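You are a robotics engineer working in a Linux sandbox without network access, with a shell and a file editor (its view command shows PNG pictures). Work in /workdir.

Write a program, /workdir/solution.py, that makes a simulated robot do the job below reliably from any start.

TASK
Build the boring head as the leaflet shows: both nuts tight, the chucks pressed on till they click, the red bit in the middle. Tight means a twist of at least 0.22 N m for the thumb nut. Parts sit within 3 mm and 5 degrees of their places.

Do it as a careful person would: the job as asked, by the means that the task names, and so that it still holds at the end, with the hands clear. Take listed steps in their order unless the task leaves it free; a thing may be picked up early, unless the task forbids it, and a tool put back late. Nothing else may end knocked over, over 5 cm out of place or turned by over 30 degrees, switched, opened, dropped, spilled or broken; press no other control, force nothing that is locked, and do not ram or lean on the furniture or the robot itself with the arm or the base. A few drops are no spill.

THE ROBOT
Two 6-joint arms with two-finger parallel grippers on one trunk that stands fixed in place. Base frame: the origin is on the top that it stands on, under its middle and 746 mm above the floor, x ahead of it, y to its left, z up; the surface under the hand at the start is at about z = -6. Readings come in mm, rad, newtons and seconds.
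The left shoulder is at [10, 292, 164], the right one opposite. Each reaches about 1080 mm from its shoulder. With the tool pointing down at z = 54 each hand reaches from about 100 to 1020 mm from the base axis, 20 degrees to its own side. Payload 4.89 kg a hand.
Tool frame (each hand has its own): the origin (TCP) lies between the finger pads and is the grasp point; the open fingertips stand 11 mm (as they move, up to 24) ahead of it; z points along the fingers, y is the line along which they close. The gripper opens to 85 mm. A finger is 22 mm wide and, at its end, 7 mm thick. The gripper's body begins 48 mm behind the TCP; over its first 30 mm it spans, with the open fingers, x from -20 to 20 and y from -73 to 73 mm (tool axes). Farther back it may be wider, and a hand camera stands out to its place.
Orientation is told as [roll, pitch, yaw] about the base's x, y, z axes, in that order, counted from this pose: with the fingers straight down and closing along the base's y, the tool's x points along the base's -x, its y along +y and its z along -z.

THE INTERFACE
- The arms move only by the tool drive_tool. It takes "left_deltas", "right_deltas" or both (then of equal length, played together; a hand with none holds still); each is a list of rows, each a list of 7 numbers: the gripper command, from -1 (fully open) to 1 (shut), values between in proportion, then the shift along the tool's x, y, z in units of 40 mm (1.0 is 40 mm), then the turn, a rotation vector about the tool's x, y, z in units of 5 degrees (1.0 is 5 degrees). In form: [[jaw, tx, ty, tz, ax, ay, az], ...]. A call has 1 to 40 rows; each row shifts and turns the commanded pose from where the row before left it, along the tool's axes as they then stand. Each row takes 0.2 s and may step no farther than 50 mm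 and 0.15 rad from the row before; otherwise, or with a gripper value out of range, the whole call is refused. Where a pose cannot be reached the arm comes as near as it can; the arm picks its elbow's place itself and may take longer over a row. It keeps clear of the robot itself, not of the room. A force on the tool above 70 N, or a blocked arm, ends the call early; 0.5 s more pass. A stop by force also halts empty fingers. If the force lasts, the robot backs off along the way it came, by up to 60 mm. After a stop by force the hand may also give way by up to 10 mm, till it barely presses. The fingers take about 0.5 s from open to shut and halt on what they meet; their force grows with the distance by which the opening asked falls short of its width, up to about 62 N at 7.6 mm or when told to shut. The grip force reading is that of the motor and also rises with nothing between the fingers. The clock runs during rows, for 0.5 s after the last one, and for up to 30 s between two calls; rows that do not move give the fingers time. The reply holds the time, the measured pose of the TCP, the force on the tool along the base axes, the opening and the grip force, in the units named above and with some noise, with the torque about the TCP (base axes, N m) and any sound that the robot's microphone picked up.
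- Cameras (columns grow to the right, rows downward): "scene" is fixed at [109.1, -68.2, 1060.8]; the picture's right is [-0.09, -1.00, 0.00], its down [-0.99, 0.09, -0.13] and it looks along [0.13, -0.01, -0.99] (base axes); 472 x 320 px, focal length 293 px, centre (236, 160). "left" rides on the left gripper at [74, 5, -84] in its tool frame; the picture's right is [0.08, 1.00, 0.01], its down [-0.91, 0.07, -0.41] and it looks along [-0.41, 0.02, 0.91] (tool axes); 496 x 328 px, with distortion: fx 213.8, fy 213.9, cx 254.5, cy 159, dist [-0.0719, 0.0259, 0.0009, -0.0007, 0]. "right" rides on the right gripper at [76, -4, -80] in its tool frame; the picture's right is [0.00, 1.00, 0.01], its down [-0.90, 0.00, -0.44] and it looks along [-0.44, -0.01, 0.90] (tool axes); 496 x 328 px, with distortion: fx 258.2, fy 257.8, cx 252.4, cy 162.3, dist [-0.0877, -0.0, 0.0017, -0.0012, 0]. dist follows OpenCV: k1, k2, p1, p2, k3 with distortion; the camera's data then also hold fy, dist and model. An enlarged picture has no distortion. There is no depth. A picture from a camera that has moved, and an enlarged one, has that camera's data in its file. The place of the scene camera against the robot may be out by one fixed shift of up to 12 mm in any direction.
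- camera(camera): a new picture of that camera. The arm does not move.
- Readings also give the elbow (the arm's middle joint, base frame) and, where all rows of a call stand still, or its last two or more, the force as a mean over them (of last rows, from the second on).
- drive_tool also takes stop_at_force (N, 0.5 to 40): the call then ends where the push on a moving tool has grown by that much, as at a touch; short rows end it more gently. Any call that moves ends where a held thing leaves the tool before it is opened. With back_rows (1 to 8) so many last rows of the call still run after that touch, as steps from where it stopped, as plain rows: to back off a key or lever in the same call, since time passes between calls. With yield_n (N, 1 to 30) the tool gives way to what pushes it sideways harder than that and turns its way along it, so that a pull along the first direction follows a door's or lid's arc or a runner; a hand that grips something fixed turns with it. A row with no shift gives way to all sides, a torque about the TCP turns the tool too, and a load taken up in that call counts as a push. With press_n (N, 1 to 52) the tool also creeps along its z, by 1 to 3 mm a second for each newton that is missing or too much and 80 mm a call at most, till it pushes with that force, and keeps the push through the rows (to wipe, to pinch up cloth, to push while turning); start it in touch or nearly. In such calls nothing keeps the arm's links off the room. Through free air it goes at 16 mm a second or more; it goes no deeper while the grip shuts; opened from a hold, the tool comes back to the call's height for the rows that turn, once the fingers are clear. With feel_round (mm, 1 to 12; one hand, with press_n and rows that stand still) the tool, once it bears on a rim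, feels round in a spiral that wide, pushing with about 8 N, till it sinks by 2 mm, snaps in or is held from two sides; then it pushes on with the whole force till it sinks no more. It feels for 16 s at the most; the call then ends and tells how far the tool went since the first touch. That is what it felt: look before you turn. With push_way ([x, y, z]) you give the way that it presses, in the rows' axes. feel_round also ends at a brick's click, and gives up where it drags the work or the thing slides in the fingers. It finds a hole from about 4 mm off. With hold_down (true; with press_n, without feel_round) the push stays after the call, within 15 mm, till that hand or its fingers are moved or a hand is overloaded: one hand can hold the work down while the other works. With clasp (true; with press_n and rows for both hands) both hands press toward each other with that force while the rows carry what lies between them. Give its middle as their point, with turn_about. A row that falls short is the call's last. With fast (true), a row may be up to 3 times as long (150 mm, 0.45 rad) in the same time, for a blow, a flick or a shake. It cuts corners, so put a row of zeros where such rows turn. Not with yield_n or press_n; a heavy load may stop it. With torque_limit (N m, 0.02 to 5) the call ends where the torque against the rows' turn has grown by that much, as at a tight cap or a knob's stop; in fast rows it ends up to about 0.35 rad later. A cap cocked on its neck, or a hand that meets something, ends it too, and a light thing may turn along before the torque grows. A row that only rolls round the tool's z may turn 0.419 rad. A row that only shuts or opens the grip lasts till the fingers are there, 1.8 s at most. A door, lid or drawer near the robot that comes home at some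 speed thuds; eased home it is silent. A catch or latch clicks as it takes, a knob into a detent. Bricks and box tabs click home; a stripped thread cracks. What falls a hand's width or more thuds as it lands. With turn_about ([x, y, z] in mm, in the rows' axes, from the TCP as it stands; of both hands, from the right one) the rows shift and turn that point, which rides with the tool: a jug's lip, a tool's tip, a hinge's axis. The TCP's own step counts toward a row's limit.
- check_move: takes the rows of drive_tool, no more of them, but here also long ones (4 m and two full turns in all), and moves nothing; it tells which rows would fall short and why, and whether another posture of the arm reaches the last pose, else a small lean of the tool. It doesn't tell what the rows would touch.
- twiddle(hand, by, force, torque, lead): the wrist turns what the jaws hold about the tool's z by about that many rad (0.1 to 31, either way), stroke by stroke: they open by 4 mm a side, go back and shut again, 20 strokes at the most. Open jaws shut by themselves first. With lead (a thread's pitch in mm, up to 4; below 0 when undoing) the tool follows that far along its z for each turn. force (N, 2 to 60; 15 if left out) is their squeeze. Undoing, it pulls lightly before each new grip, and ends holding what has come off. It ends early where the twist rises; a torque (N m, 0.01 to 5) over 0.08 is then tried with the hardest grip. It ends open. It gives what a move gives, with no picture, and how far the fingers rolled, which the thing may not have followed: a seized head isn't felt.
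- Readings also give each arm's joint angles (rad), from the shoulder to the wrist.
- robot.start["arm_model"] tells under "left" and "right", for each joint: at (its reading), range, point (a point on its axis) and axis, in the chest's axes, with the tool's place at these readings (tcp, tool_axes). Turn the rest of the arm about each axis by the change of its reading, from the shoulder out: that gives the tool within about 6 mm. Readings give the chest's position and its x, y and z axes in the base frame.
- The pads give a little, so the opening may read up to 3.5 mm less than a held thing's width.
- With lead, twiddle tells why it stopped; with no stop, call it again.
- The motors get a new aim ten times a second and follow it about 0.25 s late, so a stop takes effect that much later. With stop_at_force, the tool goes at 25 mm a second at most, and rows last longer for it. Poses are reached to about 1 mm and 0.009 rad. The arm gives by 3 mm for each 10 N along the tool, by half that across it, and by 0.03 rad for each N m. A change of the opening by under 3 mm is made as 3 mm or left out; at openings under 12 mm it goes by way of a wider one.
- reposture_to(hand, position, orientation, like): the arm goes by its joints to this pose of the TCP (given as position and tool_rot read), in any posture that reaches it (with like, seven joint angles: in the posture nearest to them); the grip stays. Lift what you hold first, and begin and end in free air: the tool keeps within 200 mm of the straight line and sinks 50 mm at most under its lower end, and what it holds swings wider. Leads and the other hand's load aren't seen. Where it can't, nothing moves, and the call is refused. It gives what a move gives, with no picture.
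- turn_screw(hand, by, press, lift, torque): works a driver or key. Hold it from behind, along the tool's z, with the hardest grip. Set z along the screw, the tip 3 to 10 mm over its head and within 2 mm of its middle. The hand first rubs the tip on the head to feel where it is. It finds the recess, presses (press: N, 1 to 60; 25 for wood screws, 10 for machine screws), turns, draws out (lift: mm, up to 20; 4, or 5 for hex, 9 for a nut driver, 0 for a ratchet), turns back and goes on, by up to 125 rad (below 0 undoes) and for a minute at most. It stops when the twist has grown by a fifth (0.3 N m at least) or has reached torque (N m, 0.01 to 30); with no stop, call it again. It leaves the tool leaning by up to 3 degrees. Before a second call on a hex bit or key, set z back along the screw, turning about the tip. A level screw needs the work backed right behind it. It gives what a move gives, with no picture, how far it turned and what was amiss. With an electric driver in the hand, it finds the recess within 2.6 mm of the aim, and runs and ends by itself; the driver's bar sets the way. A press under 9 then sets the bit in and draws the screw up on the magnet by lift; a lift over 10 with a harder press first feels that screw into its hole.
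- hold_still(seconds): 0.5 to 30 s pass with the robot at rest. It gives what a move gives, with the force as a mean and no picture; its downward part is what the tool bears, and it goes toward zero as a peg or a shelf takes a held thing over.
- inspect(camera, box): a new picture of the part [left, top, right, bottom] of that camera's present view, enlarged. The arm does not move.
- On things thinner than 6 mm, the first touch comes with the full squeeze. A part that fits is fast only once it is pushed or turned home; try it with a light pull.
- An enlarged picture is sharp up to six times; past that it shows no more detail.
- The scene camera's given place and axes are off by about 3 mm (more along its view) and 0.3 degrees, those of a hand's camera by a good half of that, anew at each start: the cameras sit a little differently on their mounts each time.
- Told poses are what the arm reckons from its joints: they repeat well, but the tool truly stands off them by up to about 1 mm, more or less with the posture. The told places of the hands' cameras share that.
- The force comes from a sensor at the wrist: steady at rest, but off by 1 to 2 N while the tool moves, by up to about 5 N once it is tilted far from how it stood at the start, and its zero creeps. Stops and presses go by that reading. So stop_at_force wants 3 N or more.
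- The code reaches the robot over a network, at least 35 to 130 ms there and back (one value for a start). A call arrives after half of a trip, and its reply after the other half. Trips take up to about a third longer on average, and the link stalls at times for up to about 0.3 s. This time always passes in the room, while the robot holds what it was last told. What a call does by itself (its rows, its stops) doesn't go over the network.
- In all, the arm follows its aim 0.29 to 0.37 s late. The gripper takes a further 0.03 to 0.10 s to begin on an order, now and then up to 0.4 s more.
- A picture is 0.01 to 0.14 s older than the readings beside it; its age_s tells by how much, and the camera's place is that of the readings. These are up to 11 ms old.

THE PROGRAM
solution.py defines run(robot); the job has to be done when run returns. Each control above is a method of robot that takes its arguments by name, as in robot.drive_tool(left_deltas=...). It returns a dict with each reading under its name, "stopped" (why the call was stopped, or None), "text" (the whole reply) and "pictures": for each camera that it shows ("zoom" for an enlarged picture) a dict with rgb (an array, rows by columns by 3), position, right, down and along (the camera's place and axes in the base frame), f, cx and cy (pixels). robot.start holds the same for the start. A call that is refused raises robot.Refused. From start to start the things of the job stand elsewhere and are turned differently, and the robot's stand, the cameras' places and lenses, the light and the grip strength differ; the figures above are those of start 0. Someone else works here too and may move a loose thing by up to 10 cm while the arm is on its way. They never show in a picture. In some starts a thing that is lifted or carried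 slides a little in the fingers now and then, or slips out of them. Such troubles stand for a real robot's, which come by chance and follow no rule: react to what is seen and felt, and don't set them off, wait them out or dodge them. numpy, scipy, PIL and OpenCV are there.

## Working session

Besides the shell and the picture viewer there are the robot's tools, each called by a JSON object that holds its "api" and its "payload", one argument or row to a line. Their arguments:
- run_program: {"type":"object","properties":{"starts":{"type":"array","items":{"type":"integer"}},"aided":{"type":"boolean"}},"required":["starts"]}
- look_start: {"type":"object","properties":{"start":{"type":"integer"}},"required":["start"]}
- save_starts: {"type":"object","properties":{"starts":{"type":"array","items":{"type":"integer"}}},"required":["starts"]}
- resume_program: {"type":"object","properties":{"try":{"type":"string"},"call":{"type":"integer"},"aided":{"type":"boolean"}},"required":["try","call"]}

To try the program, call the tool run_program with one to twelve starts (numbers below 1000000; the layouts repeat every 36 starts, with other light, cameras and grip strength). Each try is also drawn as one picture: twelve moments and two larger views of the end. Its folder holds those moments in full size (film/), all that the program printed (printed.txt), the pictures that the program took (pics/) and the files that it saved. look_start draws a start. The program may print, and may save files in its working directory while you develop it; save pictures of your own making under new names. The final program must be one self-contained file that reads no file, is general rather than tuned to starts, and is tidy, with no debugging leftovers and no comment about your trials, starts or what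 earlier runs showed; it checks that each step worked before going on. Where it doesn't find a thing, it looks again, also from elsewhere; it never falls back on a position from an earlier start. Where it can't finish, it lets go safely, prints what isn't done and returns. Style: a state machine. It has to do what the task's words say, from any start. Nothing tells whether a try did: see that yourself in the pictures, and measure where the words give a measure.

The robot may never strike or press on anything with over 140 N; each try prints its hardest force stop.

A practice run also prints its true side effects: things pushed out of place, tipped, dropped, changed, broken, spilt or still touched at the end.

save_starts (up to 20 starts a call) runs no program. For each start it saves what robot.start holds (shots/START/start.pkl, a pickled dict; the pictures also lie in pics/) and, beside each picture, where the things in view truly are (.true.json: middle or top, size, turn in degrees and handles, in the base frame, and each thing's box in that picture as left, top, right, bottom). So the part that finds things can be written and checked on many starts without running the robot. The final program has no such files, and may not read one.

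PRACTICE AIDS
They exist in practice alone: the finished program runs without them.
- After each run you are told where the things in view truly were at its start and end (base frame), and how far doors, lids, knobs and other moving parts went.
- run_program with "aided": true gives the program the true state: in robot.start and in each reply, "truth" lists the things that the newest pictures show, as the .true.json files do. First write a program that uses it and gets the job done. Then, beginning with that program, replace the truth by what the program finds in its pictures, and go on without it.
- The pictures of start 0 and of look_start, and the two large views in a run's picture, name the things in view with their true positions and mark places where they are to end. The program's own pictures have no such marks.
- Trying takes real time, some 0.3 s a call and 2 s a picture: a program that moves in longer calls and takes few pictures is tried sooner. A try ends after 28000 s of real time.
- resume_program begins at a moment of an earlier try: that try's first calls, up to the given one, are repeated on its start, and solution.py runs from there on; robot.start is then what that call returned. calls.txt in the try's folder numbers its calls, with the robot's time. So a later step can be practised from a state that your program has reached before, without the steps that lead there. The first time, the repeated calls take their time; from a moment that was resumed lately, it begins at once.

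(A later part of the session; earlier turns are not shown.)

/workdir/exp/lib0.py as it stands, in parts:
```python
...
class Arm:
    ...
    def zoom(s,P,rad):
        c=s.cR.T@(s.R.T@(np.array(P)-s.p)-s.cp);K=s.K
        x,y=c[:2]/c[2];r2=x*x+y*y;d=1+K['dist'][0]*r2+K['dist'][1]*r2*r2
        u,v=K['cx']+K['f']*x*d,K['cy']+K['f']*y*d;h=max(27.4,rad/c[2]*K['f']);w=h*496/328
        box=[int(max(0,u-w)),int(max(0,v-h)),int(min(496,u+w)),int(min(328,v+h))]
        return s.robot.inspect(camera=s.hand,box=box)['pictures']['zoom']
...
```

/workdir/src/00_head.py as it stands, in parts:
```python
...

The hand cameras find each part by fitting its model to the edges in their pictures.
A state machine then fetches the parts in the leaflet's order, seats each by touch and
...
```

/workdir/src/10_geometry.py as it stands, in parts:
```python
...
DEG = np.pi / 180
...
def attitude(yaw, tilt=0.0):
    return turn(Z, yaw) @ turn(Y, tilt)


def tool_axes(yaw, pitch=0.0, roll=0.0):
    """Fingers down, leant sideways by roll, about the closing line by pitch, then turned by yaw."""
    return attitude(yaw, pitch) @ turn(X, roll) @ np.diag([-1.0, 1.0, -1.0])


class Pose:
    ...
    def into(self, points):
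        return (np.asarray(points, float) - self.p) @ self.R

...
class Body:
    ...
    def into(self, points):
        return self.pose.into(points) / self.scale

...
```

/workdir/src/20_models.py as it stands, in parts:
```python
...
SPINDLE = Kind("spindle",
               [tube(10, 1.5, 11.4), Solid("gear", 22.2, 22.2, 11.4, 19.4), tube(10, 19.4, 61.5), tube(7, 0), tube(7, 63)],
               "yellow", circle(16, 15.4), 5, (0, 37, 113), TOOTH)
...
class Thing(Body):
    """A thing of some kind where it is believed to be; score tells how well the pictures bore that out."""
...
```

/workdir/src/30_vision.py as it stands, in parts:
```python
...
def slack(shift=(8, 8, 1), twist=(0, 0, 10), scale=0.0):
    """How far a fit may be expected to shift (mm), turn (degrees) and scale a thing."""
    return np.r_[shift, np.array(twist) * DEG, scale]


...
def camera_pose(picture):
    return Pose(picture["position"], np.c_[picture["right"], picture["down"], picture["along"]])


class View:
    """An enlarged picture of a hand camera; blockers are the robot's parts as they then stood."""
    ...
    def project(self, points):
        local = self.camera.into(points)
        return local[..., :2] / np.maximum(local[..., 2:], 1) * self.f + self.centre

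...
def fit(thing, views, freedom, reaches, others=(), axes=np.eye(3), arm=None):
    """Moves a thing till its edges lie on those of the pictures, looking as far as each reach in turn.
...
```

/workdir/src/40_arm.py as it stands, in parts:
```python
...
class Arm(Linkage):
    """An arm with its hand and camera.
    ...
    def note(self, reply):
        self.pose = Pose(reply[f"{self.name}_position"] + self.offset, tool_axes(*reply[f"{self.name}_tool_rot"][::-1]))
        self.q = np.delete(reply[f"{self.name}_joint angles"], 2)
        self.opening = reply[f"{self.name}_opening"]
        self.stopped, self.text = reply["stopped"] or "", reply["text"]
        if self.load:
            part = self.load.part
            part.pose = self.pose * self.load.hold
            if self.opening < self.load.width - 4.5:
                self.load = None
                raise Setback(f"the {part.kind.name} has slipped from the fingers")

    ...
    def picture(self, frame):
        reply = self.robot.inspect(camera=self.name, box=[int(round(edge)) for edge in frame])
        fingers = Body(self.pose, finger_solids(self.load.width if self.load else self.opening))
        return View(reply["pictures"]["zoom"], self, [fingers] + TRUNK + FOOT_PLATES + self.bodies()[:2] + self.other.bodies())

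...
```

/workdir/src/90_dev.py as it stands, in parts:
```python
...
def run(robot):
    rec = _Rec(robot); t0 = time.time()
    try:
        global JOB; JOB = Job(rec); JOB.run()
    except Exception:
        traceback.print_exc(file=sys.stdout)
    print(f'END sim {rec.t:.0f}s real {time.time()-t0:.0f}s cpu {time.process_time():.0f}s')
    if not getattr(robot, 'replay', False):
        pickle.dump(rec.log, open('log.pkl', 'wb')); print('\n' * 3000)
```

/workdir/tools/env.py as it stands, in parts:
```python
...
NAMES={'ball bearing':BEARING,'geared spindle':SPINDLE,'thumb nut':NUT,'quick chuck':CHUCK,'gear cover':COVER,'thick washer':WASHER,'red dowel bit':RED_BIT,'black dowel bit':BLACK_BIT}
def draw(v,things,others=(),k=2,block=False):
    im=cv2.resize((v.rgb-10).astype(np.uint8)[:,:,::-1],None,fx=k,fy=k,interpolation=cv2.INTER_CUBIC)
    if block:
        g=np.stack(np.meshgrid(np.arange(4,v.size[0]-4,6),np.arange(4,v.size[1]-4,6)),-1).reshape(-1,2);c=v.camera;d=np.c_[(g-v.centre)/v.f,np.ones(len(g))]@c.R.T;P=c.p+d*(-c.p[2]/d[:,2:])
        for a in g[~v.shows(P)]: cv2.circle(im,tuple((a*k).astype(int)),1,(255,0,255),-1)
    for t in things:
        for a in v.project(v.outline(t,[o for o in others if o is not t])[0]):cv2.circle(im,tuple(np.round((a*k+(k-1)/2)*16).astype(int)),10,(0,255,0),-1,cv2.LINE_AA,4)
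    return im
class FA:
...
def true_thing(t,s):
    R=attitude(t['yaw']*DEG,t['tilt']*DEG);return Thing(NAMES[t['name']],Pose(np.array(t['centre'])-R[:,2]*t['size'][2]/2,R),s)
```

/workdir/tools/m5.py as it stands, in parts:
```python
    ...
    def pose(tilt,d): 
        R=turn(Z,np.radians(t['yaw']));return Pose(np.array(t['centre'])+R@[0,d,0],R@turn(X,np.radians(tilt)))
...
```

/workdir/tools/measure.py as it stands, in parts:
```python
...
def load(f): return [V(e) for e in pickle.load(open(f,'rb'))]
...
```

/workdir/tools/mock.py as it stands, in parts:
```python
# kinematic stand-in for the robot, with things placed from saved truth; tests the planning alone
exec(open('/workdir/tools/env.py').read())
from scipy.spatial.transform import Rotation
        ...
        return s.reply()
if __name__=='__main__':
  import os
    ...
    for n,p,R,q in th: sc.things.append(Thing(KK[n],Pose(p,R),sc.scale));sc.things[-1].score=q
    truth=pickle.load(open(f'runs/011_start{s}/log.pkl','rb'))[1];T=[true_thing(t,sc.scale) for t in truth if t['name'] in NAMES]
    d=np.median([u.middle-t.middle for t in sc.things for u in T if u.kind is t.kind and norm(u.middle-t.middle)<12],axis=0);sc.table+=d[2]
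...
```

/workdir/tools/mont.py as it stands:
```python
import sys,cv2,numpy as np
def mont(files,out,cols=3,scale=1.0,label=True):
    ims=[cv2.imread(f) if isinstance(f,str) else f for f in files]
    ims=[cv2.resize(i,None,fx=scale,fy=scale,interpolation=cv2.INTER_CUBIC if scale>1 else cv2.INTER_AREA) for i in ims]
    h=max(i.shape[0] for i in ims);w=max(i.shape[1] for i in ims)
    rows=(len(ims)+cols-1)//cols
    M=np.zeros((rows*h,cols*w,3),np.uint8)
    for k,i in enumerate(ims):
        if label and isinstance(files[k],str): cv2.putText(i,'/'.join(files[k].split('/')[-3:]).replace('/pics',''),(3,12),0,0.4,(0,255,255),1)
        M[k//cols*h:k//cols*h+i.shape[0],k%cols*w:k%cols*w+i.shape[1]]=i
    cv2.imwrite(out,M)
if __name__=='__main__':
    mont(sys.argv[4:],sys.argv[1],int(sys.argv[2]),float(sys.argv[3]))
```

{"api": "run_program", "payload": {
  "starts": [0,2,10],
  "aided": true
}}

```text
start 0: the program did not end by itself; ended at 27000 s after 14983 calls; force stops 0; side effects: none; picture: runs/014_start0/film.png
truly, at the start (base frame, mm): ball bearing middle [461.0, 129.0, -1.0], turned -87.0 degrees; geared spindle middle [256.0, 110.0, 24.0], turned 139.0 degrees; ball bearing middle [353.0, -212.0, -1.0], turned 156.0 degrees; geared spindle middle [388.0, -1.0, 24.0], turned -2.0 degrees; ball bearing middle [383.0, 301.0, -1.0], turned -122.0 degrees; geared spindle middle [437.0, -196.0, 24.0], turned 36.0 degrees; gear cover middle [490.0, -6.0, 8.0], turned 77.0 degrees; quick chuck middle [143.0, -160.0, 3.0], turned -123.0 degrees; quick chuck middle [180.0, -86.0, 3.0], turned -108.0 degrees; quick chuck middle [359.0, -312.0, 3.0], turned -71.0 degrees; thumb nut middle [190.0, 21.0, 1.0], turned -137.0 degrees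; thumb nut middle [217.0, -252.0, 1.0], turned -1.0 degrees; head leaflet middle [625.0, -177.0, 137.0], turned -99.0 degrees
truly, at the end (base frame, mm): ball bearing middle [489.0, 164.0, -1.0], turned 103.0 degrees; geared spindle middle [256.0, 110.0, 24.0], turned 139.0 degrees; ball bearing middle [353.0, -212.0, -1.0], turned 156.0 degrees; geared spindle middle [388.0, -1.0, 24.0], turned -2.0 degrees; ball bearing middle [383.0, 301.0, -1.0], turned -122.0 degrees; geared spindle middle [437.0, -196.0, 24.0], turned 36.0 degrees; black dowel bit middle [280.0, -379.0, 31.0], turned -100.0 degrees; red dowel bit middle [274.0, -417.0, 31.0], turned -100.0 degrees; black dowel bit middle [267.0, -454.0, 31.0], turned -100.0 degrees; gear cover middle [490.0, -6.0, 8.0], turned 77.0 degrees; thick washer middle [297.0, -291.0, 21.0], turned -100.0 degrees; thick washer middle [289.0, -333.0, 21.0], turned -100.0 degrees; quick chuck middle [143.0, -160.0, 3.0], turned -123.0 degrees; quick chuck middle [180.0, -86.0, 3.0], turned -108.0 degrees; quick chuck middle [359.0, -312.0, 3.0], turned -71.0 degrees; thumb nut middle [190.0, 21.0, 1.0], turned -137.0 degrees
  1.4] rot [ 0.   0.3 -0. ]
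     #14929 dr {'stop_at_force': 4.0} p[489.6 165.4  22.7] F[-2.4  1.2  0.7] o24.0 TOUCH 
26909s #14931 >CHOOSE l bearing
26909s #14931 >EXAMINE l bearing
   plans 169 2.4s 11.6 (26, 5, 0, 0) o39 False
   plans 147 2.2s 12.1 (26, 5, 0, 0) o39 False
   confirm True bearing 0.88 [489.3 165.5  -0.4] t0 y-0 moved [-0.3  0.1  0.2]
26916s #14934 >PICK l bearing
   plans 169 2.4s 11.5 (26, 5, 0, 0) o39 False
   confirm True bearing 0.90 [489.3 165.6  -0.4] t0 y-0 moved [0.1 0.  0. ]
26920s #14937 >PICK l bearing
   plans 169 2.4s 11.4 (26, 5, 0, 0) o39 False
     #14940 dr {'stop_at_force': 5} p[489.3 166.   22.1] F[-2.4  0.9 -0.5] o38.4  
26931s #14942 >LAY_DOWN l bearing
   inhand bearing 0.81 foot [-1.5  0.1  1.6] rot [ 0.   0.1 -0. ]
     #14946 dr {'stop_at_force': 4.0} p[489.8 165.2  22.1] F[-2.4  0.   0.3] o24.0 TOUCH 
26939s #14948 >CHOOSE l bearing
26939s #14948 >EXAMINE l bearing
   plans 169 2.3s 11.5 (26, 5, 0, 0) o39 False
   plans 147 2.1s 12.0 (26, 5, 0, 0) o39 False
   confirm True bearing 0.88 [489.3 165.2  -0.3] t0 y-0 moved [-0.3  0.4  0. ]
26945s #14951 >PICK l bearing
   plans 169 2.1s 11.5 (26, 5, 0, 0) o39 False
   confirm True bearing 0.89 [489.4 165.1  -0.3] t0 y0 moved [ 0.1 -0.1  0. ]
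26949s #14954 >PICK l bearing
   plans 169 2.1s 11.4 (26, 5, 0, 0) o39 False
     #14957 dr {'stop_at_force': 5} p[489.7 165.1  23. ] F[-1.8  0.8  0.2] o39.2  
26960s #14959 >LAY_DOWN l bearing
   inhand bearing 0.82 foot [-1.3  0.2  1.4] rot [ 0.  -0.1 -0. ]
     #14963 dr {'stop_at_force': 4.0} p[489.7 164.9  23.2] F[-2.1  0.9  0.3] o24.0 TOUCH 
26968s #14965 >CHOOSE l bearing
26968s #14965 >EXAMINE l bearing
   plans 170 2.1s 11.4 (26, 5, 0, 0) o39 False
   plans 146 1.9s 11.9 (26, 5, 0, 0) o39 False
   confirm True bearing 0.88 [489.4 165.   -0.3] t0 y0 moved [-0.3  0.1 -0.1]
26974s #14968 >PICK l bearing
   plans 170 2.0s 11.5 (26, 5, 0, 0) o39 False
   confirm True bearing 0.83 [489.5 164.8  -0.3] t0 y1 moved [ 0.1 -0.1  0. ]
26978s #14971 >PICK l bearing
   plans 168 2.0s 11.4 (26, 5, 0, 0) o39 False
     #14974 dr {'stop_at_force': 5} p[489.7 165.3  22.6] F[-2.2 -0.1 -0.4] o39.2  
26989s #14976 >LAY_DOWN l bearing
   inhand bearing 0.81 foot [-1.3 -0.1  1.4] rot [-0. -0.  0.]
     #14980 dr {'stop_at_force': 4.0} p[489.5 164.5  22.7] F[-2.1  1.1  0. ] o24.0 TOUCH 
26996s #14982 >CHOOSE l bearing
26996s #14982 >EXAMINE l bearing
   plans 165 1.9s 11.4 (26, 5, 0, 0) o39 False
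   plans 148 1.9s 11.9 (26, 5, 0, 0) o39 False

start 2: the program ran to its end; ended at 1271 s after 476 calls; force stops 0; side effects: none; picture: runs/014_start2/film.png
truly, at the start (base frame, mm): ball bearing middle [225.0, 50.0, -2.0], turned 20.0 degrees; geared spindle middle [492.0, 395.0, 22.0], turned 82.0 degrees; ball bearing middle [416.0, -88.0, -2.0], turned -43.0 degrees; geared spindle middle [110.0, 131.0, 22.0], turned 152.0 degrees; ball bearing middle [417.0, 413.0, -2.0], turned 137.0 degrees; geared spindle middle [125.0, 201.0, 22.0], turned -87.0 degrees; black dowel bit middle [317.0, -267.0, 29.0], turned -99.0 degrees; red dowel bit middle [305.0, -341.0, 29.0], turned -99.0 degrees; black dowel bit middle [311.0, -304.0, 29.0], turned -99.0 degrees; gear cover middle [523.0, 152.0, 7.0], turned 59.0 degrees; thick washer middle [332.0, -178.0, 20.0], turned -99.0 degrees; thick washer middle [325.0, -220.0, 20.0], turned -99.0 degrees; quick chuck middle [230.0, 196.0, 2.0], turned 167.0 degrees; quick chuck middle [398.0, 47.0, 2.0], turned -6.0 degrees; quick chuck middle [490.0, -152.0, 2.0], turned -67.0 degrees; thumb nut middle [245.0, 273.0, 0.0], turned -67.0 degrees
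truly, at the end (base frame, mm): geared spindle middle [310.0, 16.0, 45.0], turned 43.0 degrees; ball bearing middle [317.0, 54.0, 32.0], turned -50.0 degrees; geared spindle middle [307.0, -20.0, 46.0], turned -177.0 degrees; ball bearing middle [319.0, 54.0, 21.0], turned 24.0 degrees; geared spindle middle [317.0, 54.0, 59.0], turned -65.0 degrees; black dowel bit middle [317.0, -267.0, 29.0], turned -99.0 degrees; red dowel bit middle [305.0, -341.0, 29.0], turned -99.0 degrees; black dowel bit middle [311.0, -304.0, 29.0], turned -99.0 degrees; gear cover middle [523.0, 152.0, 7.0], turned 59.0 degrees; thick washer middle [332.0, -178.0, 20.0], turned -99.0 degrees; thick washer middle [325.0, -220.0, 20.0], turned -99.0 degrees; quick chuck middle [230.0, 196.0, 2.0], turned 167.0 degrees; quick chuck middle [398.0, 47.0, 2.0], turned -6.0 degrees; quick chuck middle [490.0, -152.0, 2.0], turned -67.0 degrees; thumb nut middle [245.0, 273.0, 0.0], turned -67.0 degrees; thumb nut middle [399.0, -23.0, 0.0], turned -154.0 degrees
6.3 102.8  21.1] t0 y3 moved [ 0.   0.6 -7. ]
1137s #446 >PICK l spindle
   plans 23 0.3s 1.2 (10, 30, 0, 0) o23 True
   confirm True spindle 0.74 [216.  102.1  28.2] t2 y3 moved [-0.3 -0.7  7.1]
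1140s #449 >PICK l spindle
   plans 22 0.3s 1.2 (10, 30, 0, 0) o23 True
     #452 dr {'stop_at_force': 5} p[215.6 101.   50.9] F[-0.5 -0.1  0.9] o23.9  
1148s #454 >INSERT l spindle
   inhand spindle 0.57 foot [-0.5 -0.2  0.5] rot [-0.   0.5 -0.5]
     #459 dr {'stop_at_force': 4.0} p[318.3  53.9  85.6] F[-0.1 -0.3  0.4] o9.2 TOUCH 
     #460 dr {'press_n': 8, 'feel_round': 4} p[318.5  52.6  85.1] F[1.3 2.3 7.1] o9.2  ['the left tool went since the first touch: [-0.1, -1.4, -0.4]']
     #461 dr {'press_n': 8, 'feel_round': 4} p[318.   51.1  84.8] F[2.2 1.  6.9] o9.2  ['the left tool went since the first touch: [-0.2, -1.2, 0.0]']
     #462 dr {'press_n': 8, 'feel_round': 4} p[316.8  51.   85. ] F[ 1.1 -2.4  6.3] o9.2  ['the left tool went since the first touch: [-1.3, -0.2, -0.1]']
INSERT: the spindle stands 16.5 mm over its seat
1204s #462 >RECOVER l spindle
1205s #463 >INSERT l spindle
   inhand spindle 0.61 foot [-2.5 -0.   1.2] rot [-0.  -4.6 -0.8]
     #468 dr {'stop_at_force': 4.0} p[318.7  53.1  84.9] F[ 0.4 -0.1  0.1] o9.2 TOUCH 
     #469 dr {'press_n': 8, 'feel_round': 4} p[317.7  53.2  84.8] F[ 0.9 -2.6  7.2] o9.2  ['the left tool went since the first touch: [-1.1, 0.1, 0.0]']
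     #470 dr {'press_n': 8, 'feel_round': 4} p[317.7  52.3  84.8] F[1.6 1.4 7.9] o9.2  ['the left tool went since the first touch: [0.0, -1.1, -0.1]']
     #471 dr {'press_n': 8, 'feel_round': 4} p[316.5  52.2  84.9] F[ 1.2 -2.1  7.8] o9.2  ['the left tool went since the first touch: [-1.3, 0.0, 0.0]']
INSERT: the spindle stands 16.4 mm over its seat
1260s #471 >FINISH l spindle
     #472 dr {'stop_at_force': 4.0} p[316.3  53.   84.8] F[ 0.6 -0.4  1. ] o9.2 TOUCH 
Not done: the spindle at +38 mm along the housing.
Not done: the cover at +0 mm along the housing.
Not done: the washer at -83 mm along the housing.
Not done: the washer at +83 mm along the housing.
Not done: the nut at -83 mm along the housing.
Not done: the nut at +83 mm along the housing.
Not done: the chuck at -38 mm along the housing.
Not done: the chuck at +0 mm along the housing.
Not done: the chuck at +38 mm along the housing.
Not done: the black bit at -38 mm along the housing.
Not done: the red bit at +0 mm along the housing.
Not done: the black bit at +38 mm along the housing.
END sim 1271s real 1632s cpu 88s

start 10: the program ran to its end; ended at 1298 s after 488 calls; force stops 0; side effects: none; picture: runs/014_start10/film.png
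truly, at the start (base frame, mm): ball bearing middle [334.0, 224.0, 1.0], turned 24.0 degrees; geared spindle middle [387.0, 375.0, 27.0], turned -95.0 degrees; ball bearing middle [242.0, -195.0, 1.0], turned -50.0 degrees; geared spindle middle [187.0, 298.0, 27.0], turned 20.0 degrees; ball bearing middle [186.0, 204.0, 1.0], turned 78.0 degrees; geared spindle middle [124.0, 71.0, 27.0], turned 87.0 degrees; black dowel bit middle [367.0, -238.0, 35.0], turned -77.0 degrees; red dowel bit middle [376.0, -278.0, 35.0], turned -77.0 degrees; black dowel bit middle [386.0, -318.0, 35.0], turned -77.0 degrees; gear cover middle [380.0, -5.0, 10.0], turned -96.0 degrees; thick washer middle [345.0, -142.0, 25.0], turned -77.0 degrees; thick washer middle [356.0, -188.0, 25.0], turned -77.0 degrees; quick chuck middle [468.0, 3.0, 5.0], turned -30.0 degrees; quick chuck middle [76.0, 37.0, 5.0], turned -88.0 degrees; quick chuck middle [452.0, -139.0, 5.0], turned -44.0 degrees; thumb nut middle [134.0, 190.0, 3.0], turned -150.0 degrees
truly, at the end (base frame, mm): ball bearing middle [246.0, 64.0, 26.0], turned -46.0 degrees; geared spindle middle [256.0, 24.0, 53.0], turned -63.0 degrees; geared spindle middle [272.0, -16.0, 52.0], turned -87.0 degrees; ball bearing middle [244.0, 63.0, 38.0], turned 75.0 degrees; geared spindle middle [244.0, 63.0, 68.0], turned 157.0 degrees; black dowel bit middle [367.0, -238.0, 35.0], turned -77.0 degrees; red dowel bit middle [376.0, -278.0, 35.0], turned -77.0 degrees; black dowel bit middle [386.0, -318.0, 35.0], turned -77.0 degrees; gear cover middle [380.0, -5.0, 10.0], turned -96.0 degrees; thick washer middle [345.0, -142.0, 25.0], turned -77.0 degrees; thick washer middle [356.0, -188.0, 25.0], turned -77.0 degrees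; quick chuck middle [468.0, 3.0, 5.0], turned -30.0 degrees; quick chuck middle [76.0, 37.0, 5.0], turned -88.0 degrees; quick chuck middle [452.0, -139.0, 5.0], turned -44.0 degrees; thumb nut middle [134.0, 190.0, 3.0], turned -150.0 degrees; thumb nut middle [283.0, 375.0, 3.0], turned 35.0 degrees
d [-0.   0.1 -7.4]
1161s #458 >PICK r spindle
   plans 23 0.4s 1.3 (10, 30, 0, 0) o24 True
   confirm True spindle 0.63 [ 174.5 -128.5   27.3] t0 y12 moved [-0.   0.  -0.1]
1164s #461 >PICK r spindle
   plans 23 0.3s 1.2 (10, 30, 0, 0) o24 True
     #464 dr {'stop_at_force': 5} p[ 174.9 -128.7   49.7] F[-0.3  1.  -0.6] o24.4  
1173s #466 >INSERT r spindle
   inhand spindle 0.35 foot [ 5.3  0.1 -2.1] rot [-0.   7.2  0.5]
     #471 dr {'stop_at_force': 4.0} p[246.5  64.   86.9] F[-0.9  0.2  0.4] o10.0 TOUCH 
     #472 dr {'press_n': 8, 'feel_round': 4} p[247.8  63.7  86.8] F[1.6 1.  5.9] o10.0  ['the right tool went since the first touch: [0.6, -0.9, 0.0]']
     #473 dr {'press_n': 8, 'feel_round': 4} p[247.2  63.5  86.6] F[ 1.5 -1.   6.8] o10.0  ['the right tool went since the first touch: [-0.7, -0.3, 0.0]']
     #474 dr {'press_n': 8, 'feel_round': 4} p[246.3  63.1  86.8] F[ 1.2 -1.2  6.8] o10.0  ['the right tool went since the first touch: [-0.9, -0.4, -0.1]']
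INSERT: the spindle stands 11.7 mm over its seat
1230s #474 >RECOVER r spindle
1232s #475 >INSERT r spindle
   inhand spindle 0.35 foot [-1.4  0.   1.5] rot [ 0.1 -2.   1. ]
     #480 dr {'stop_at_force': 4.0} p[247.2  64.6  86.8] F[-0.7  0.6  0.2] o10.0 TOUCH 
     #481 dr {'press_n': 8, 'feel_round': 4} p[246.8  63.8  86.7] F[ 1.3 -1.3  7.6] o10.0  ['the right tool went since the first touch: [-0.7, -0.9, -0.1]']
     #482 dr {'press_n': 8, 'feel_round': 4} p[245.   63.3  86.8] F[1.  2.1 4.9] o10.0  ['the right tool went since the first touch: [-1.6, -0.4, -0.1]']
     #483 dr {'press_n': 8, 'feel_round': 4} p[244.8  62.5  86.5] F[ 1.  -1.4  7.8] o10.0  ['the right tool went since the first touch: [-0.3, -0.6, 0.0]']
INSERT: the spindle stands 11.4 mm over its seat
1287s #483 >FINISH r spindle
     #484 dr {'stop_at_force': 4.0} p[244.2  62.7  86.5] F[-0.7  1.1  0.8] o10.0 TOUCH 
Not done: the spindle at +41 mm along the housing.
Not done: the cover at +0 mm along the housing.
Not done: the washer at -91 mm along the housing.
Not done: the washer at +91 mm along the housing.
Not done: the nut at -91 mm along the housing.
Not done: the nut at +91 mm along the housing.
Not done: the chuck at -41 mm along the housing.
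Not done: the chuck at +0 mm along the housing.
Not done: the chuck at +41 mm along the housing.
Not done: the black bit at -41 mm along the housing.
Not done: the red bit at +0 mm along the housing.
Not done: the black bit at +41 mm along the housing.
END sim 1298s real 1719s cpu 91s
```

```bash
cd /workdir; du -sh runs/014*; grep . runs/014_start0/printed.txt | head -60 | cut -c1-900
```

```text
486M	runs/014_start0
28M	runs/014_start10
27M	runs/014_start2
0s #2 >SURVEY l 
35s #44 >CALIBRATE l 
   fit calibrate housing 0.86 [282.  -95.7  30. ] t0 y80 moved [-1.9 -0.5 -1.7]
     #69 dr {'stop_at_force': 4.0} p[285.9 -77.4  46.3] F[-0.7 -0.3  0.6] o0.0 TOUCH 
   touch +2.05
   mount [ 1.7  0.5 -2.1  0.5  2.9  1.4] offset [0. 0. 0.] s 0.9538 [282.  -95.7  -6.1]
110s #70 >CALIBRATE l 
   fit calibrate housing 0.84 [282.  -95.8  31.7] t0 y80 moved [-0.  -0.2 -0.4]
     #94 dr {'stop_at_force': 4.0} p[285.2 -77.1  45.7] F[-0.4 -0.3  0.5] o0.0 TOUCH 
   touch -0.21
   fit calibrate leaflet 0.28 [ 226.6 -312.   117.5] t60 y179 moved [-1.3  3.4 -0. ]
   fit calibrate stand 0.84 [379.4 160.6   3.2] t0 y-100 moved [-2.4 -0.4 -0.2]
   fit calibrate rack 0.64 [ 281.1 -371.4    7.4] t0 y80 moved [-2.1  1.8  0.6]
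   fit calibrate cover 0.81 [489.1  -6.5   8.4] t0 y77 moved [-2.5 -0.2  0.2]
   found housing 1.00 [282.  -95.7  32. ] t0 y80; leaflet 0.28 [ 226.6 -312.   117.5] t60 y179; stand 0.84 [379.4 160.6   3.2] t0 y-100; rack 0.64 [ 281.1 -371.4    7.4] t0 y80; cover 0.81 [489.1  -6.5   8.4] t0 y77; black bit 0.64 [ 265.4 -455.1   32.6] t0 y-0; black bit 0.59 [ 279.7 -380.3   33. ] t0 y-0; red bit 0.58 [ 272.5 -417.6   32.8] t0 y0; spindle 0.74 [387.1  -1.4  27.5] t0 y9; spindle 0.60 [254.8 109.6  27.3] t0 y15; spindle 0.60 [ 435.7 -196.2   27.2] t0 y2; bearing 0.79 [381.4 301.7  -0.9] t0 y0; bearing 0.78 [ 351.8 -212.1    1. ] t0 y-0; bearing 0.78 [460.  128.8  -0.4] t0 y0; nut 0.82 [188.9  20.1   2.2] t0 y-0; nut 0.78 [ 215.7 -253.4    1.6] t0 y-0; chuck 0.66 [179.8 -87.2   4.2] t93 y73; chuck 0.64 [ 141.1 -160.4    3.9] t93 y56; chuck 0.63 [ 358.2 -313.     5.1] t93 y109; washer 0.72 [ 288.  -333.2   23. ] t0 y-0; washer 0.71 [ 295.7 -291.2   22.4] t0 y-0 LACKS []
   mount [ 2.   1.8  0.2 -1.3 -0.1 -1.5] offset [0.  0.2 0.6] s 0.9538 [282.  -95.7  -6.1]
153s #95 >CHOOSE r 
153s #95 >EXAMINE r bearing
   plans 0 0.4s
   plans 0 0.4s
   confirm True bearing 0.86 [ 352.1 -212.    -0.4] t0 y-0 moved [ 0.3  0.2 -1.4]
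180s #98 >PICK r bearing
   plans 0 0.4s
PICK: the right hand has no way to take the bearing
180s #98 >RECOVER r bearing
182s #100 >CHOOSE r bearing
182s #100 >EXAMINE r bearing
   plans 0 0.4s
   plans 0 0.4s
   confirm True bearing 0.85 [ 352.1 -212.1   -0.4] t0 y-0 moved [ 0.  -0.1  0. ]
195s #105 >PICK l bearing
   plans 0 0.4s
PICK: the left hand has no way to take the bearing
195s #105 >RECOVER l bearing
198s #107 >CHOOSE l bearing
198s #107 >EXAMINE l bearing
   plans 134 2.4s 11.9 (26, 5, 0, 0) o39 False
   plans 127 2.3s 12.0 (26, 5, 0, 0) o39 False
   confirm True bearing 0.87 [460.9 129.   -0.4] t0 y-0 moved [0.9 0.2 0.1]
207s #110 >PICK l bearing
   plans 139 2.2s 11.6 (26, 5, 0, 0) o39 False
   confirm True bearing 0.87 [460.9 129.   -0.4] t0 y-0 moved [-0.  0.  0.]
211s #113 >PICK l bearing
   plans 139 2.3s 11.4 (26, 5, 0, 0) o39 False
     #116 dr {'stop_at_force': 5} p[461.5 128.9  22.7] F[-0.3  0.4  0.6] o39.2  
222s #118 >LAY_DOWN l bearing
   inhand bearing 0.80 foot [-1.1 -0.1  1. ] rot [-0.   0.3  0. ]
     #122 dr {'stop_at_force': 4.0} p[490.2 164.6  22.9] F[-0.2 -0.1  0.7] o24.4 TOUCH 
230s #124 >CHOOSE l bearing
230s #124 >EXAMINE l bearing
   plans 169 2.5s 11.5 (26, 5, 0, 0) o39 False
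   plans 147 2.4s 11.9 (26, 5, 0, 0) o39 False
   confirm True bearing 0.87 [489.2 164.5  -0.3] t0 y0 moved [-0.5  0.  -0.1]
237s #127 >PICK l bearing
   plans 169 2.5s 11.6 (26, 5, 0, 0) o39 False
   confirm True bearing 0.88 [489.1 164.6  -0.4] t0 y-0 moved [-0.   0.1 -0. ]
242s #130 >PICK l bearing
   plans 169 2.6s 11.4 (26, 5, 0, 0) o39 False
     #133 dr {'stop_at_force': 5} p[489.2 164.8  23.3] F[-0.5 -0.3  0.6] o38.4  
253s #135 >LAY_DOWN l bearing
```

```bash
cd /workdir && grep . runs/014_start10/printed.txt | head -130 | sed 's/  */ /g' | cut -c1-400
```

```text
0s #2 >SURVEY l 
29s #44 >CALIBRATE l 
 fit calibrate housing 0.86 [255.5 24.2 36.7] t0 y103 moved [0.1 1.8 0.4]
 #69 dr {'stop_at_force': 4.0} p[250.7 44.5 49.5] F[0.8 0. 1.3] o0.0 TOUCH 
 touch -0.63
 mount [-0.6 0.7 0.7 -1. 3. 3.4] offset [0. 0. 0.] s 1.0328 [255.5 24.2 -5.3]
92s #70 >CALIBRATE l 
 fit calibrate housing 0.82 [255.9 24.5 33.9] t0 y103 moved [ 0.4 0.3 -2.1]
 #94 dr {'stop_at_force': 4.0} p[251.2 44.8 49.9] F[-0.4 0.1 1. ] o0.0 TOUCH 
 touch +2.48
 fit calibrate leaflet 0.50 [560.6 150.5 128.9] t60 y-171 moved [-0.9 -0.1 0.3]
 fit calibrate stand 0.74 [243.2 298.7 4.7] t0 y103 moved [-0.9 0.8 -0.3]
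 fit calibrate rack 0.57 [ 364.3 -228.2 8.8] t0 y103 moved [-0.2 1. 0.1]
 fit calibrate cover 0.76 [378.8 -5.6 10.3] t0 y84 moved [-0.4 1.1 0.1]
 found housing 1.00 [255.5 24.2 36. ] t0 y103; leaflet 0.50 [560.6 150.5 128.9] t60 y-171; stand 0.74 [243.2 298.7 4.7] t0 y103; rack 0.57 [ 364.3 -228.2 8.8] t0 y103; cover 0.76 [378.8 -5.6 10.3] t0 y84; black bit 0.56 [ 366.6 -238.1 36.6] t0 y-0; black bit 0.53 [ 385.4 -318.6 36.3] t0 y0; red bit 0.52 [ 376.1 -278.2 36.4] t0 y0; spindle 0.60 [122.6 71.2 31.4] t0 y8; spindle 0.55 [186.5 298.3 30.
 mount [-0.3 1.9 -2.5 -0.6 -1.8 1.8] offset [-0.4 -0.3 -0.4] s 1.0328 [255.5 24.2 -5.3]
127s #95 >CHOOSE r 
127s #95 >EXAMINE r bearing
 plans 39 1.1s 17.1 (26, 4.5, 15, 0) o41 False
 plans 22 0.5s 1.2 (26, 5, 0, 0) o41 True
 confirm True bearing 0.82 [185.6 204.2 0.9] t0 y-0 moved [ 0.8 0.3 -0.7]
162s #100 >PICK r bearing
 plans 22 0.5s 1.3 (26, 5, 0, 0) o41 True
 confirm True bearing 0.84 [185.6 204.1 0.9] t0 y0 moved [ 0. -0. 0.]
164s #103 >PICK r bearing
 plans 22 0.4s 1.2 (26, 5, 0, 0) o41 True
 #106 dr {'stop_at_force': 5} p[185.4 204.9 24.1] F[0.1 0.3 0.2] o41.2 
173s #108 >INSERT r bearing
 inhand bearing 0.81 foot [-0.9 -0. 1.1] rot [ 0. -0.3 0. ]
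 #113 dr {'stop_at_force': 4.0} p[264.8 -14.4 49.8] F[ 0. -0.2 0.8] o26.8 TOUCH 
 foot-home bearing [0.2 0.8 0.7]
181s #114 >FASTEN r bearing
 #119 dr {'stop_at_force': 4.0} p[265.2 -15.5 56. ] F[0. 0.1 1.1] o0.0 TOUCH 
 #120 dr {'press_n': 52} p[265.2 -15.7 55.8] F[ -9.5 -12. 52.9] o0.0 
 touch -0.30
191s #121 >CHECK r bearing
 fit check bearing 0.82 [264.9 -15.9 25.2] t0 y-47 moved [ 0.3 0.3 -0.5]
The bearing at -41 mm is seated.
192s #123 >CHOOSE r bearing
192s #123 >EXAMINE r bearing
 plans 20 0.4s 2.9 (26, 5, 0, 0) o41 True
 plans 22 0.4s 1.6 (26, 5, 0, 0) o41 True
 confirm True bearing 0.78 [ 241.6 -194.7 0.9] t0 y0 moved [0.7 0.7 0.5]
200s #128 >PICK r bearing
 plans 22 0.4s 1.3 (26, 5, 0, 0) o41 True
 confirm True bearing 0.79 [ 241.7 -194.7 0.9] t0 y0 moved [0.2 0.1 0. ]
203s #131 >PICK r bearing
 plans 22 0.4s 1.3 (26, 5, 0, 0) o41 True
 #134 dr {'stop_at_force': 5} p[ 241.8 -195.4 24. ] F[0.2 0.6 0.6] o41.2 
211s #136 >INSERT r bearing
 inhand bearing 0.80 foot [-1.3 -0. 1.2] rot [-0. -0. -0.1]
 #141 dr {'stop_at_force': 4.0} p[256.2 24.4 53.9] F[ 0.8 -0.2 -0.9] o26.4 TOUCH 
 #142 dr {'press_n': 8, 'feel_round': 4} p[256.2 23.4 53.4] F[0.9 0.6 0.6] o26.4 it sank and bears again, or is held from two sides; the commanded pose is now the measured one ['the right tool went since the first touch: [0.0, -0.9, -0.5]']
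 #143 dr {'press_n': 8, 'feel_round': 4} p[256.2 23.3 52.6] F[-0.7 0.6 0.7] o26.0 it sank and bears again, or is held from two sides; the commanded pose is now the measured one ['the right tool went since the first touch: [0.0, -0.2, -0.7]']
 #144 dr {'press_n': 8, 'feel_round': 4} p[256.3 23.6 52.1] F[ 0.3 -0.3 0.5] o26.0 it sank and bears again, or is held from two sides; the commanded pose is now the measured one ['the right tool went since the first touch: [0.1, 0.2, -0.4]']
 foot-home bearing [ 0.6 -0.4 3.4]
235s #145 >FASTEN r bearing
 #150 dr {'stop_at_force': 4.0} p[255.9 24.7 59.7] F[0.1 0.3 0.8] o0.0 TOUCH 
 #151 dr {'press_n': 52} p[256. 25.2 56.2] F[-10.3 -8.8 49.4] o0.0 
 touch +0.10
245s #152 >CHECK r bearing
 fit check bearing 0.81 [255.6 24.4 25.5] t0 y60 moved [ 0.1 0.3 -0.2]
The bearing at +0 mm is seated.
246s #154 >CHOOSE r bearing
246s #154 >EXAMINE r bearing
 plans 23 0.4s 1.5 (26, 5, 0, 0) o41 True
 plans 23 0.4s 1.2 (26, 5, 0, 0) o41 True
 confirm False bearing 0.79 [332.6 223.8 1.4] t0 y0 moved [0. 0. 0.]
260s #159 >SEARCH l bearing
 found bearing 0.80 [338.5 286.2 0.9] t0 y0 LACKS []
263s #165 >CHOOSE l bearing
263s #165 >EXAMINE l bearing
 plans 23 0.4s 1.6 (26, 5, 0, 0) o41 True
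 plans 23 0.4s 1.8 (26, 5, 0, 0) o41 True
 confirm True bearing 0.83 [338.7 286.1 0.9] t0 y0 moved [ 0.3 -0.1 -0. ]
269s #168 >PICK l bearing
 plans 23 0.4s 1.4 (26, 5, 0, 0) o41 True
 confirm True bearing 0.75 [338.9 286.6 0.9] t0 y0 moved [0.2 0.5 0. ]
271s #171 >PICK l bearing
 plans 23 0.4s 1.3 (26, 5, 0, 0) o41 True
 #174 dr {'stop_at_force': 5} p[338.9 286.4 23.9] F[0.5 0.5 0.5] o40.8 
280s #176 >INSERT l bearing
 inhand bearing 0.73 foot [-0.8 -0.2 1.1] rot [-0. 0.5 0.3]
 #181 dr {'stop_at_force': 4.0} p[246.2 64.3 49.7] F[ 0.3 -0.2 0.6] o26.0 TOUCH 
 foot-home bearing [-0.1 -0.2 1. ]
288s #182 >FASTEN l bearing
 #187 dr {'stop_at_force': 4.0} p[246.7 63.9 55.4] F[ 0.2 -0.3 1.1] o0.0 TOUCH 
 #188 dr {'press_n': 52} p[246.7 63.9 55.3] F[-8.3 7.4 51.7] o0.0 
 touch -0.40
298s #189 >CHECK l bearing
 fit check bearing 0.80 [246.1 64.4 25. ] t0 y-78 moved [-0.4 -0.1 -0.7]
The bearing at +41 mm is seated.
299s #191 >CHOOSE l bearing
299s #191 >EXAMINE l spindle
 plans 14 0.3s 1.2 (10, 30, 0, 0) o24 True
 plans 13 0.3s 1.7 (10, 30, 0, 0) o24 True
 confirm True spindle 0.81 [123.8 70.7 27.2] t0 y8 moved [ 1.3 -0.5 -4.2]
302s #194 >PICK l spindle
 plans 15 0.3s 1.3 (10, 30, 0, 0) o24 True
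 confirm True spindle 0.74 [123.8 70.4 30.1] t0 y8 moved [-0.1 -0.2 2.9]
305s #197 >PICK l spindle
 plans 15 0.3s 1.2 (10, 30, 0, 0) o24 True
 #200 dr {'stop_at_force': 5} p[124.5 70.8 53. ] F[0.2 0.1 0.4] o24.0 
313s #202 >INSERT l spindle
 inhand spindle 0.62 foot [-3. -0.1 0.5] rot [ 0. -4.4 -0.1]
 #207 dr {'stop_at_force': 4.0} p[264.9 -16. 87.3] F[ 0.8 -0.7 0.8] o10.0 TOUCH 
 #208 dr {'press_n': 8, 'feel_round': 4} p[265.7 -15.7 84. ] F[-2.4 -4.2 7. ] o10.0 ['the left tool went since the first touch: [0.9, 0.3, -3.4]']
 #209 dr {'press_n': 5} p[266.2 -16. 83.9] F[-0.8 -4.9 4.3] o10.0 
 #210 dr {'press_n': 5} p[266.5 -16. 83.8] F[-1.3 -4.7 4. ] o10.0 
INSERT: the spindle stands 8.3 mm over its seat
350s #210 >RECOVER l spindle
351s #211 >INSERT l spindle
 inhand spindle 0.61 foot [-2.2 -0. 0.1] rot [-0. -3. 2.6]
 #216 dr {'stop_at_force': 4.0} p[264.5 -16.5 89.6] F[0.5 0.3 0.6] o10.0 TOUCH 
 #217 dr {'press_n': 8, 'feel_round': 4} p[264.8 -16.7 83.3] F[0.5 0.2 1.1] o10.0 it sank and bears again, or is held from two sides; the commanded pose is now the measured one ['the left tool went since the first touch: [0.1, -0.3, -6.1]']
 #218 dr {'press_n': 5} p[265.2 -17. 83.3] F[-0.2 0.6 6.6] o10.0 
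 #219 dr {'press_n': 5} p[265.1 -16.9 83.3] F[0.1 0.6 3.6] o10.0 
INSERT: the spindle stands 7.8 mm over its seat
372s #219 >RECOVER l spindle
374s #220 >LAY_DOWN l spindle
 inhand spindle 0.58 foot [-2.3 -0.1 -1.5] rot [-0.1 -4.5 2.9]
 #224 dr {'stop_at_force': 4.0} p[ 174.2 -129.9 58.5] F[ 0.2 -0.4 0.4] o10.0 TOUCH 
382s #226 >CHOOSE l spindle
382s #226 >EXAMINE l spindle
 plans 7 0.2s 4.4 (10, 38, 15, 4) o24 True
 plans 23 0.4s 1.8 (10, 30, 0, 0) o24 True
 confirm True spindle 0.75 [186.3 297.8 27.4] t0 y8 moved [-0.2 -0.4 -2.9]
386s #229 >PICK l spindle
 plans 7 0.2s 4.1 (10, 38, 15, 4) o24 True
 confirm True spindle 0.74 [186.4 297.5 29.7] t0 y8 moved [ 0.1 -0.3 2.3]
```

```bash
cd /workdir && export OMP_NUM_THREADS=1 OPENBLAS_NUM_THREADS=1 && ls runs/014_start0 && (cd runs/014_start0/pics && ls | awk -F_ '$1+0>140' | xargs rm) ; cat > tools/runlog.py <<'E'
exec(open('/workdir/tools/env.py').read())
import re
class Run:
    class Refused(Exception): pass
    def __init__(s,d):
        s.d=d=glob.glob(f'/workdir/runs/{d}')[0];s.log=pickle.load(open(d+'/log.pkl','rb'));s.start=s.log[0][2];s.txt=open(d+'/printed.txt').read()
        s.arms={'left':Arm(s,'left',1),'right':Arm(s,'right',-1)};l,r=s.arms.values();l.other,r.other=r,l
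        m=re.findall(r'mount \[(.*?)\] offset \[(.*?)\] s (\S+) \[(.*?)\]',s.txt);f=lambda t:np.array(t.split(),float)
        for a,e in zip((l,r),m): a.mount=f(e[0])/[1,1,1,1e3,1e3,1e3];a.offset=f(e[1]);s.scale=float(e[2]);s.hp=f(e[3]);s.table=s.hp[2]
    def reply(s,i):
        r=dict(s.log[i][2]);r['pictures']={n:dict(p,rgb=cv2.imdecode(p['rgb'],1)) for n,p in r['pictures'].items()};return r
    def camera(s,camera): return s.reply(1 if camera=='left' else 2)
    def inspect(s,**k): return s.reply(s.i)
    def view(s,i):
        while s.log[i][0]!='inspect': i-=1
        s.i=i
        for a in s.arms.values(): a.note(next(e[2] for e in s.log[i::-1] if a.name+'_position' in e[2]))
        a=s.arms[s.log[i][1]['camera']];v=a.picture([0]*4);v.tool=a.pose;v.i=i;return v
    def views(s,a,b): return [s.view(i) for i in range(a,b+1) if s.log[i][0]=='inspect']
    def truth(s,i):
        t=s.log[i][2].get('truth',[]);t=t['things'] if isinstance(t,dict) else t
        return [true_thing(x,s.scale) for x in t if x['name'] in NAMES]
    def near(s,v,kind=None):
        return min((t for t in s.truth(v.i) if kind in(None,t.kind)),key=lambda t:norm(v.project(t.middle)-v.size/2))
E
cat > tools/t5.py <<'E'
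exec(open('/workdir/tools/runlog.py').read())
r=Run('014_start10');ims=[]
for i in(194,197,205,229,232,214):
    v=r.view(i);t=r.near(v,SPINDLE);p=t.pose.p.copy();ims.append(draw(v,[fit(t,[v],slack((2,2,0)),(3,2,1))] if i not in(205,214) else [t],k=1.3));print(i,v.i,p,t.pose.p,t.score,t.pose.tilt/DEG,v.tool.into(p))
mont(ims,'out/a.png',3)
E
python3 tools/t5.py
```

```text
calls.txt
film
film.png
pics
printed.txt
solution.pyTraceback (most recent call last):
  File "/workdir/tools/t5.py", line 2, in <module>
    r=Run('014_start10');ims=[]
  File "<string>", line 6, in __init__
FileNotFoundError: [Errno 2] No such file or directory: '/workdir/runs/014_start10/log.pkl'
```

View /workdir/out/a.png

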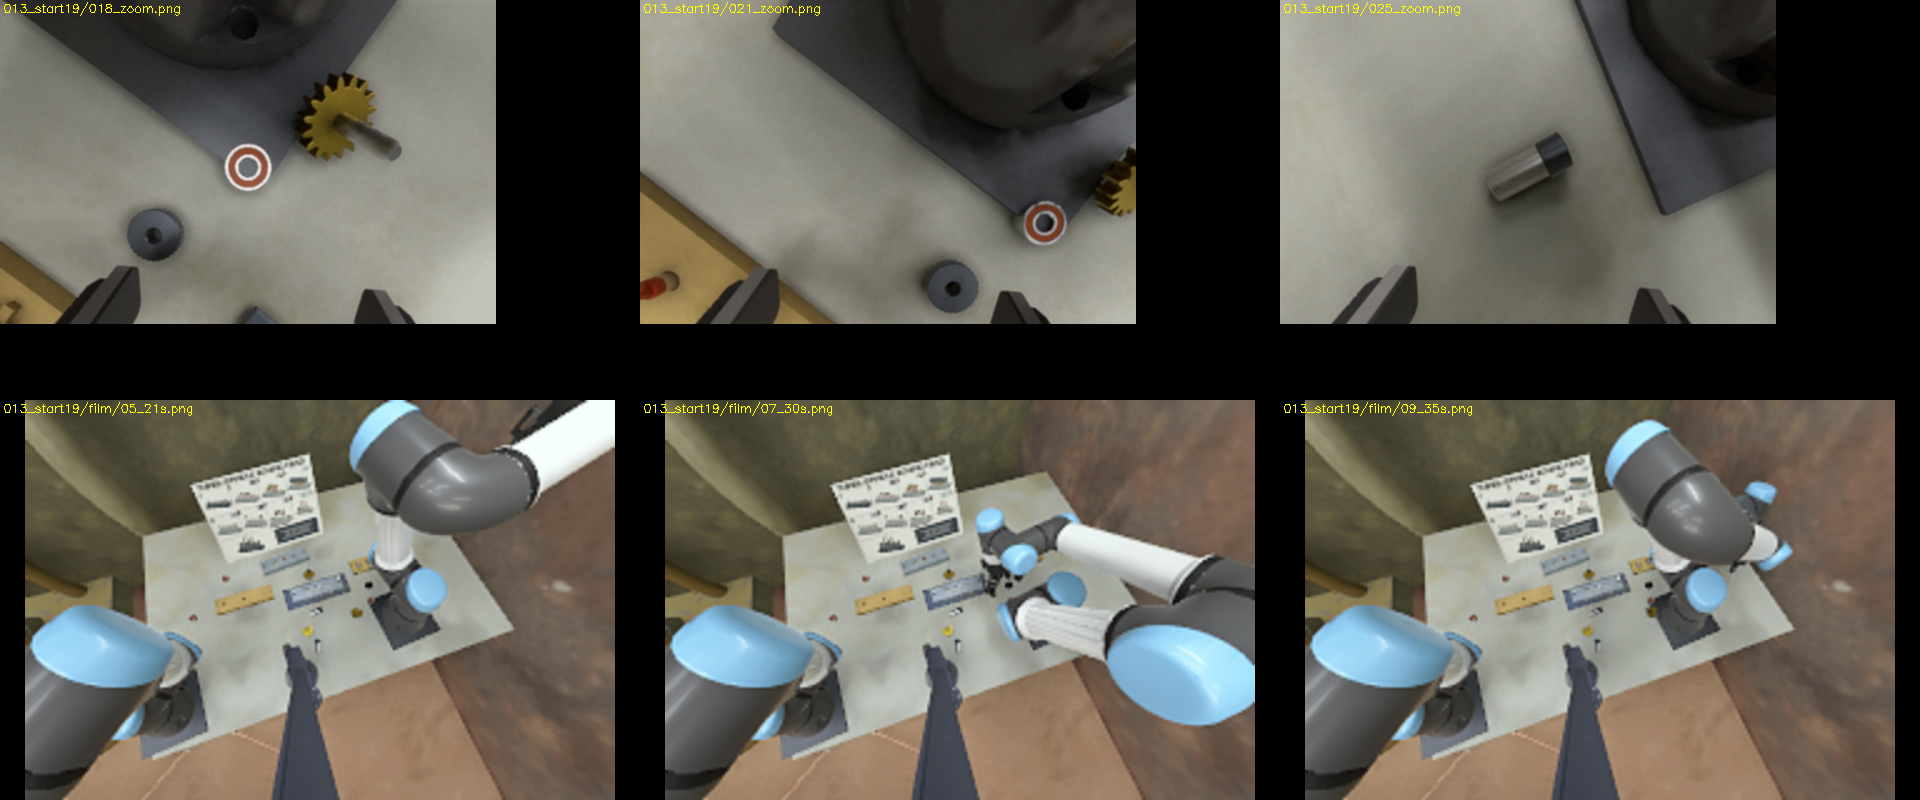

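```bash
cd /workdir && rm out/a.png; sed -i "s/    if not getattr(robot, 'replay', False):/    if True:/" src/90_dev.py; sed -n '1,4p;195,215p' runs/014_start10/calls.txt | cut -c1-120; ls runs/014_start10/pics | sed -n '1,12p' | tr '\n' ' '; ls runs/014_start10/pics | grep zoom.png | tr '\n' ' ' | sed 's/_zoom.png//g'; cat runs/014_start10/pics/$(ls runs/014_start10/pics | grep zoom.json | head -1)
```

```text
1 0.1 s camera
2 0.2 s camera
3 1.5 s drive_tool
4 3.1 s drive_tool
195 303.1 s check_move
196 305.0 s drive_tool
197 305.0 s inspect
198 306.1 s check_move
199 307.3 s drive_tool
200 310.8 s drive_tool
201 311.9 s drive_tool
202 313.3 s drive_tool
203 313.4 s check_move
204 315.7 s drive_tool
205 315.8 s inspect
206 316.9 s drive_tool
207 318.8 s drive_tool
208 336.1 s drive_tool
209 342.8 s drive_tool
210 349.5 s drive_tool
211 351.2 s drive_tool
212 351.3 s check_move
213 352.7 s drive_tool
214 352.8 s inspect
215 353.9 s drive_tool
000_left.json 000_left.png 000_right.json 000_right.png 000_scene.json 000_scene.png 001_left.json 001_left.png 002_right.json 002_right.png 010_zoom.json 010_zoom.png 010 011 012 013 017 018 019 020 023 024 025 026 032 033 034 035 039 040 041 042 045 046 047 048 057 060 064 067 071 074 087 090 094 097 101 104 116 120 129 142 148 151 160 177 183 186 187 188 189 193 196 205 218 221 224 233 243 254 260 263 272 285 288 291 299 312 318 321 329 340 350 357 360 368 379 389 395 398 407 417 427 433 436 445 455 465 471 474 482 492 502 508 511 519 529 {"position": [356.7, -334.4, 449.3], "right": [-0.5261, 0.849, 0.0493], "down": [0.8498, 0.5226, 0.0692], "along": [0.033, 0.0783, -0.9963], "f": 464.8, "cx": 455.5, "cy": 354.8, "age_s": 0.113}
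```

```bash
cd /workdir && export OMP_NUM_THREADS=1 OPENBLAS_NUM_THREADS=1 && cat > tools/t5.py <<'E'
exec(open('/workdir/tools/env.py').read())
import re
def load(d):
    d='/workdir/runs/'+d;calls=[int(l.split()[0]) for l in open(d+'/calls.txt') if 'inspect' in l];fs=sorted(glob.glob(d+'/pics/*zoom.png'));txt=open(d+'/printed.txt').read()
    M=[np.array(m.split(),float)/[1,1,1,1e3,1e3,1e3] for m in re.findall(r'mount \[(.*?)\]',txt)]
    def view(i,h):
        f=fs[calls.index(i)];p=json.load(open(f[:-3]+'json'));p['rgb']=cv2.imread(f)[:,:,::-1];a=FA();a.mount=M[h]
        lens=tool_axes(0).T@camera_pose(json.load(open(d+f'/pics/000_{("left","right")[h]}.json'))).R
        a.pose=Pose(R=camera_pose(p).R@lens.T);return View(p,a,[])
    return view,calls
if __name__=='__main__':
  view,_=load('014_start10');ims=[]
  for ii,p in(((194,197),(123.8,70.7)),((229,232),(186.3,297.8))):
    vs=[view(i,0) for i in ii];t=Thing(SPINDLE,Pose([*p,-5.3],attitude(8*DEG)),1.0328);fit(t,vs,slack((2,2,0)),(3,2,1));print(t.score,t.pose.p)
    ims+=[draw(v,[t],k=1.3) for v in vs]
  ims+=[draw(view(i,0),[],k=1.3) for i in(205,214)]
  mont(ims,'out/a.png',3)
E
python3 tools/t5.py
```

```text
0.681786380959533 [123.76  70.68  -5.3 ]
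0.6793399804784984 [186.34 297.72  -5.3 ]
```

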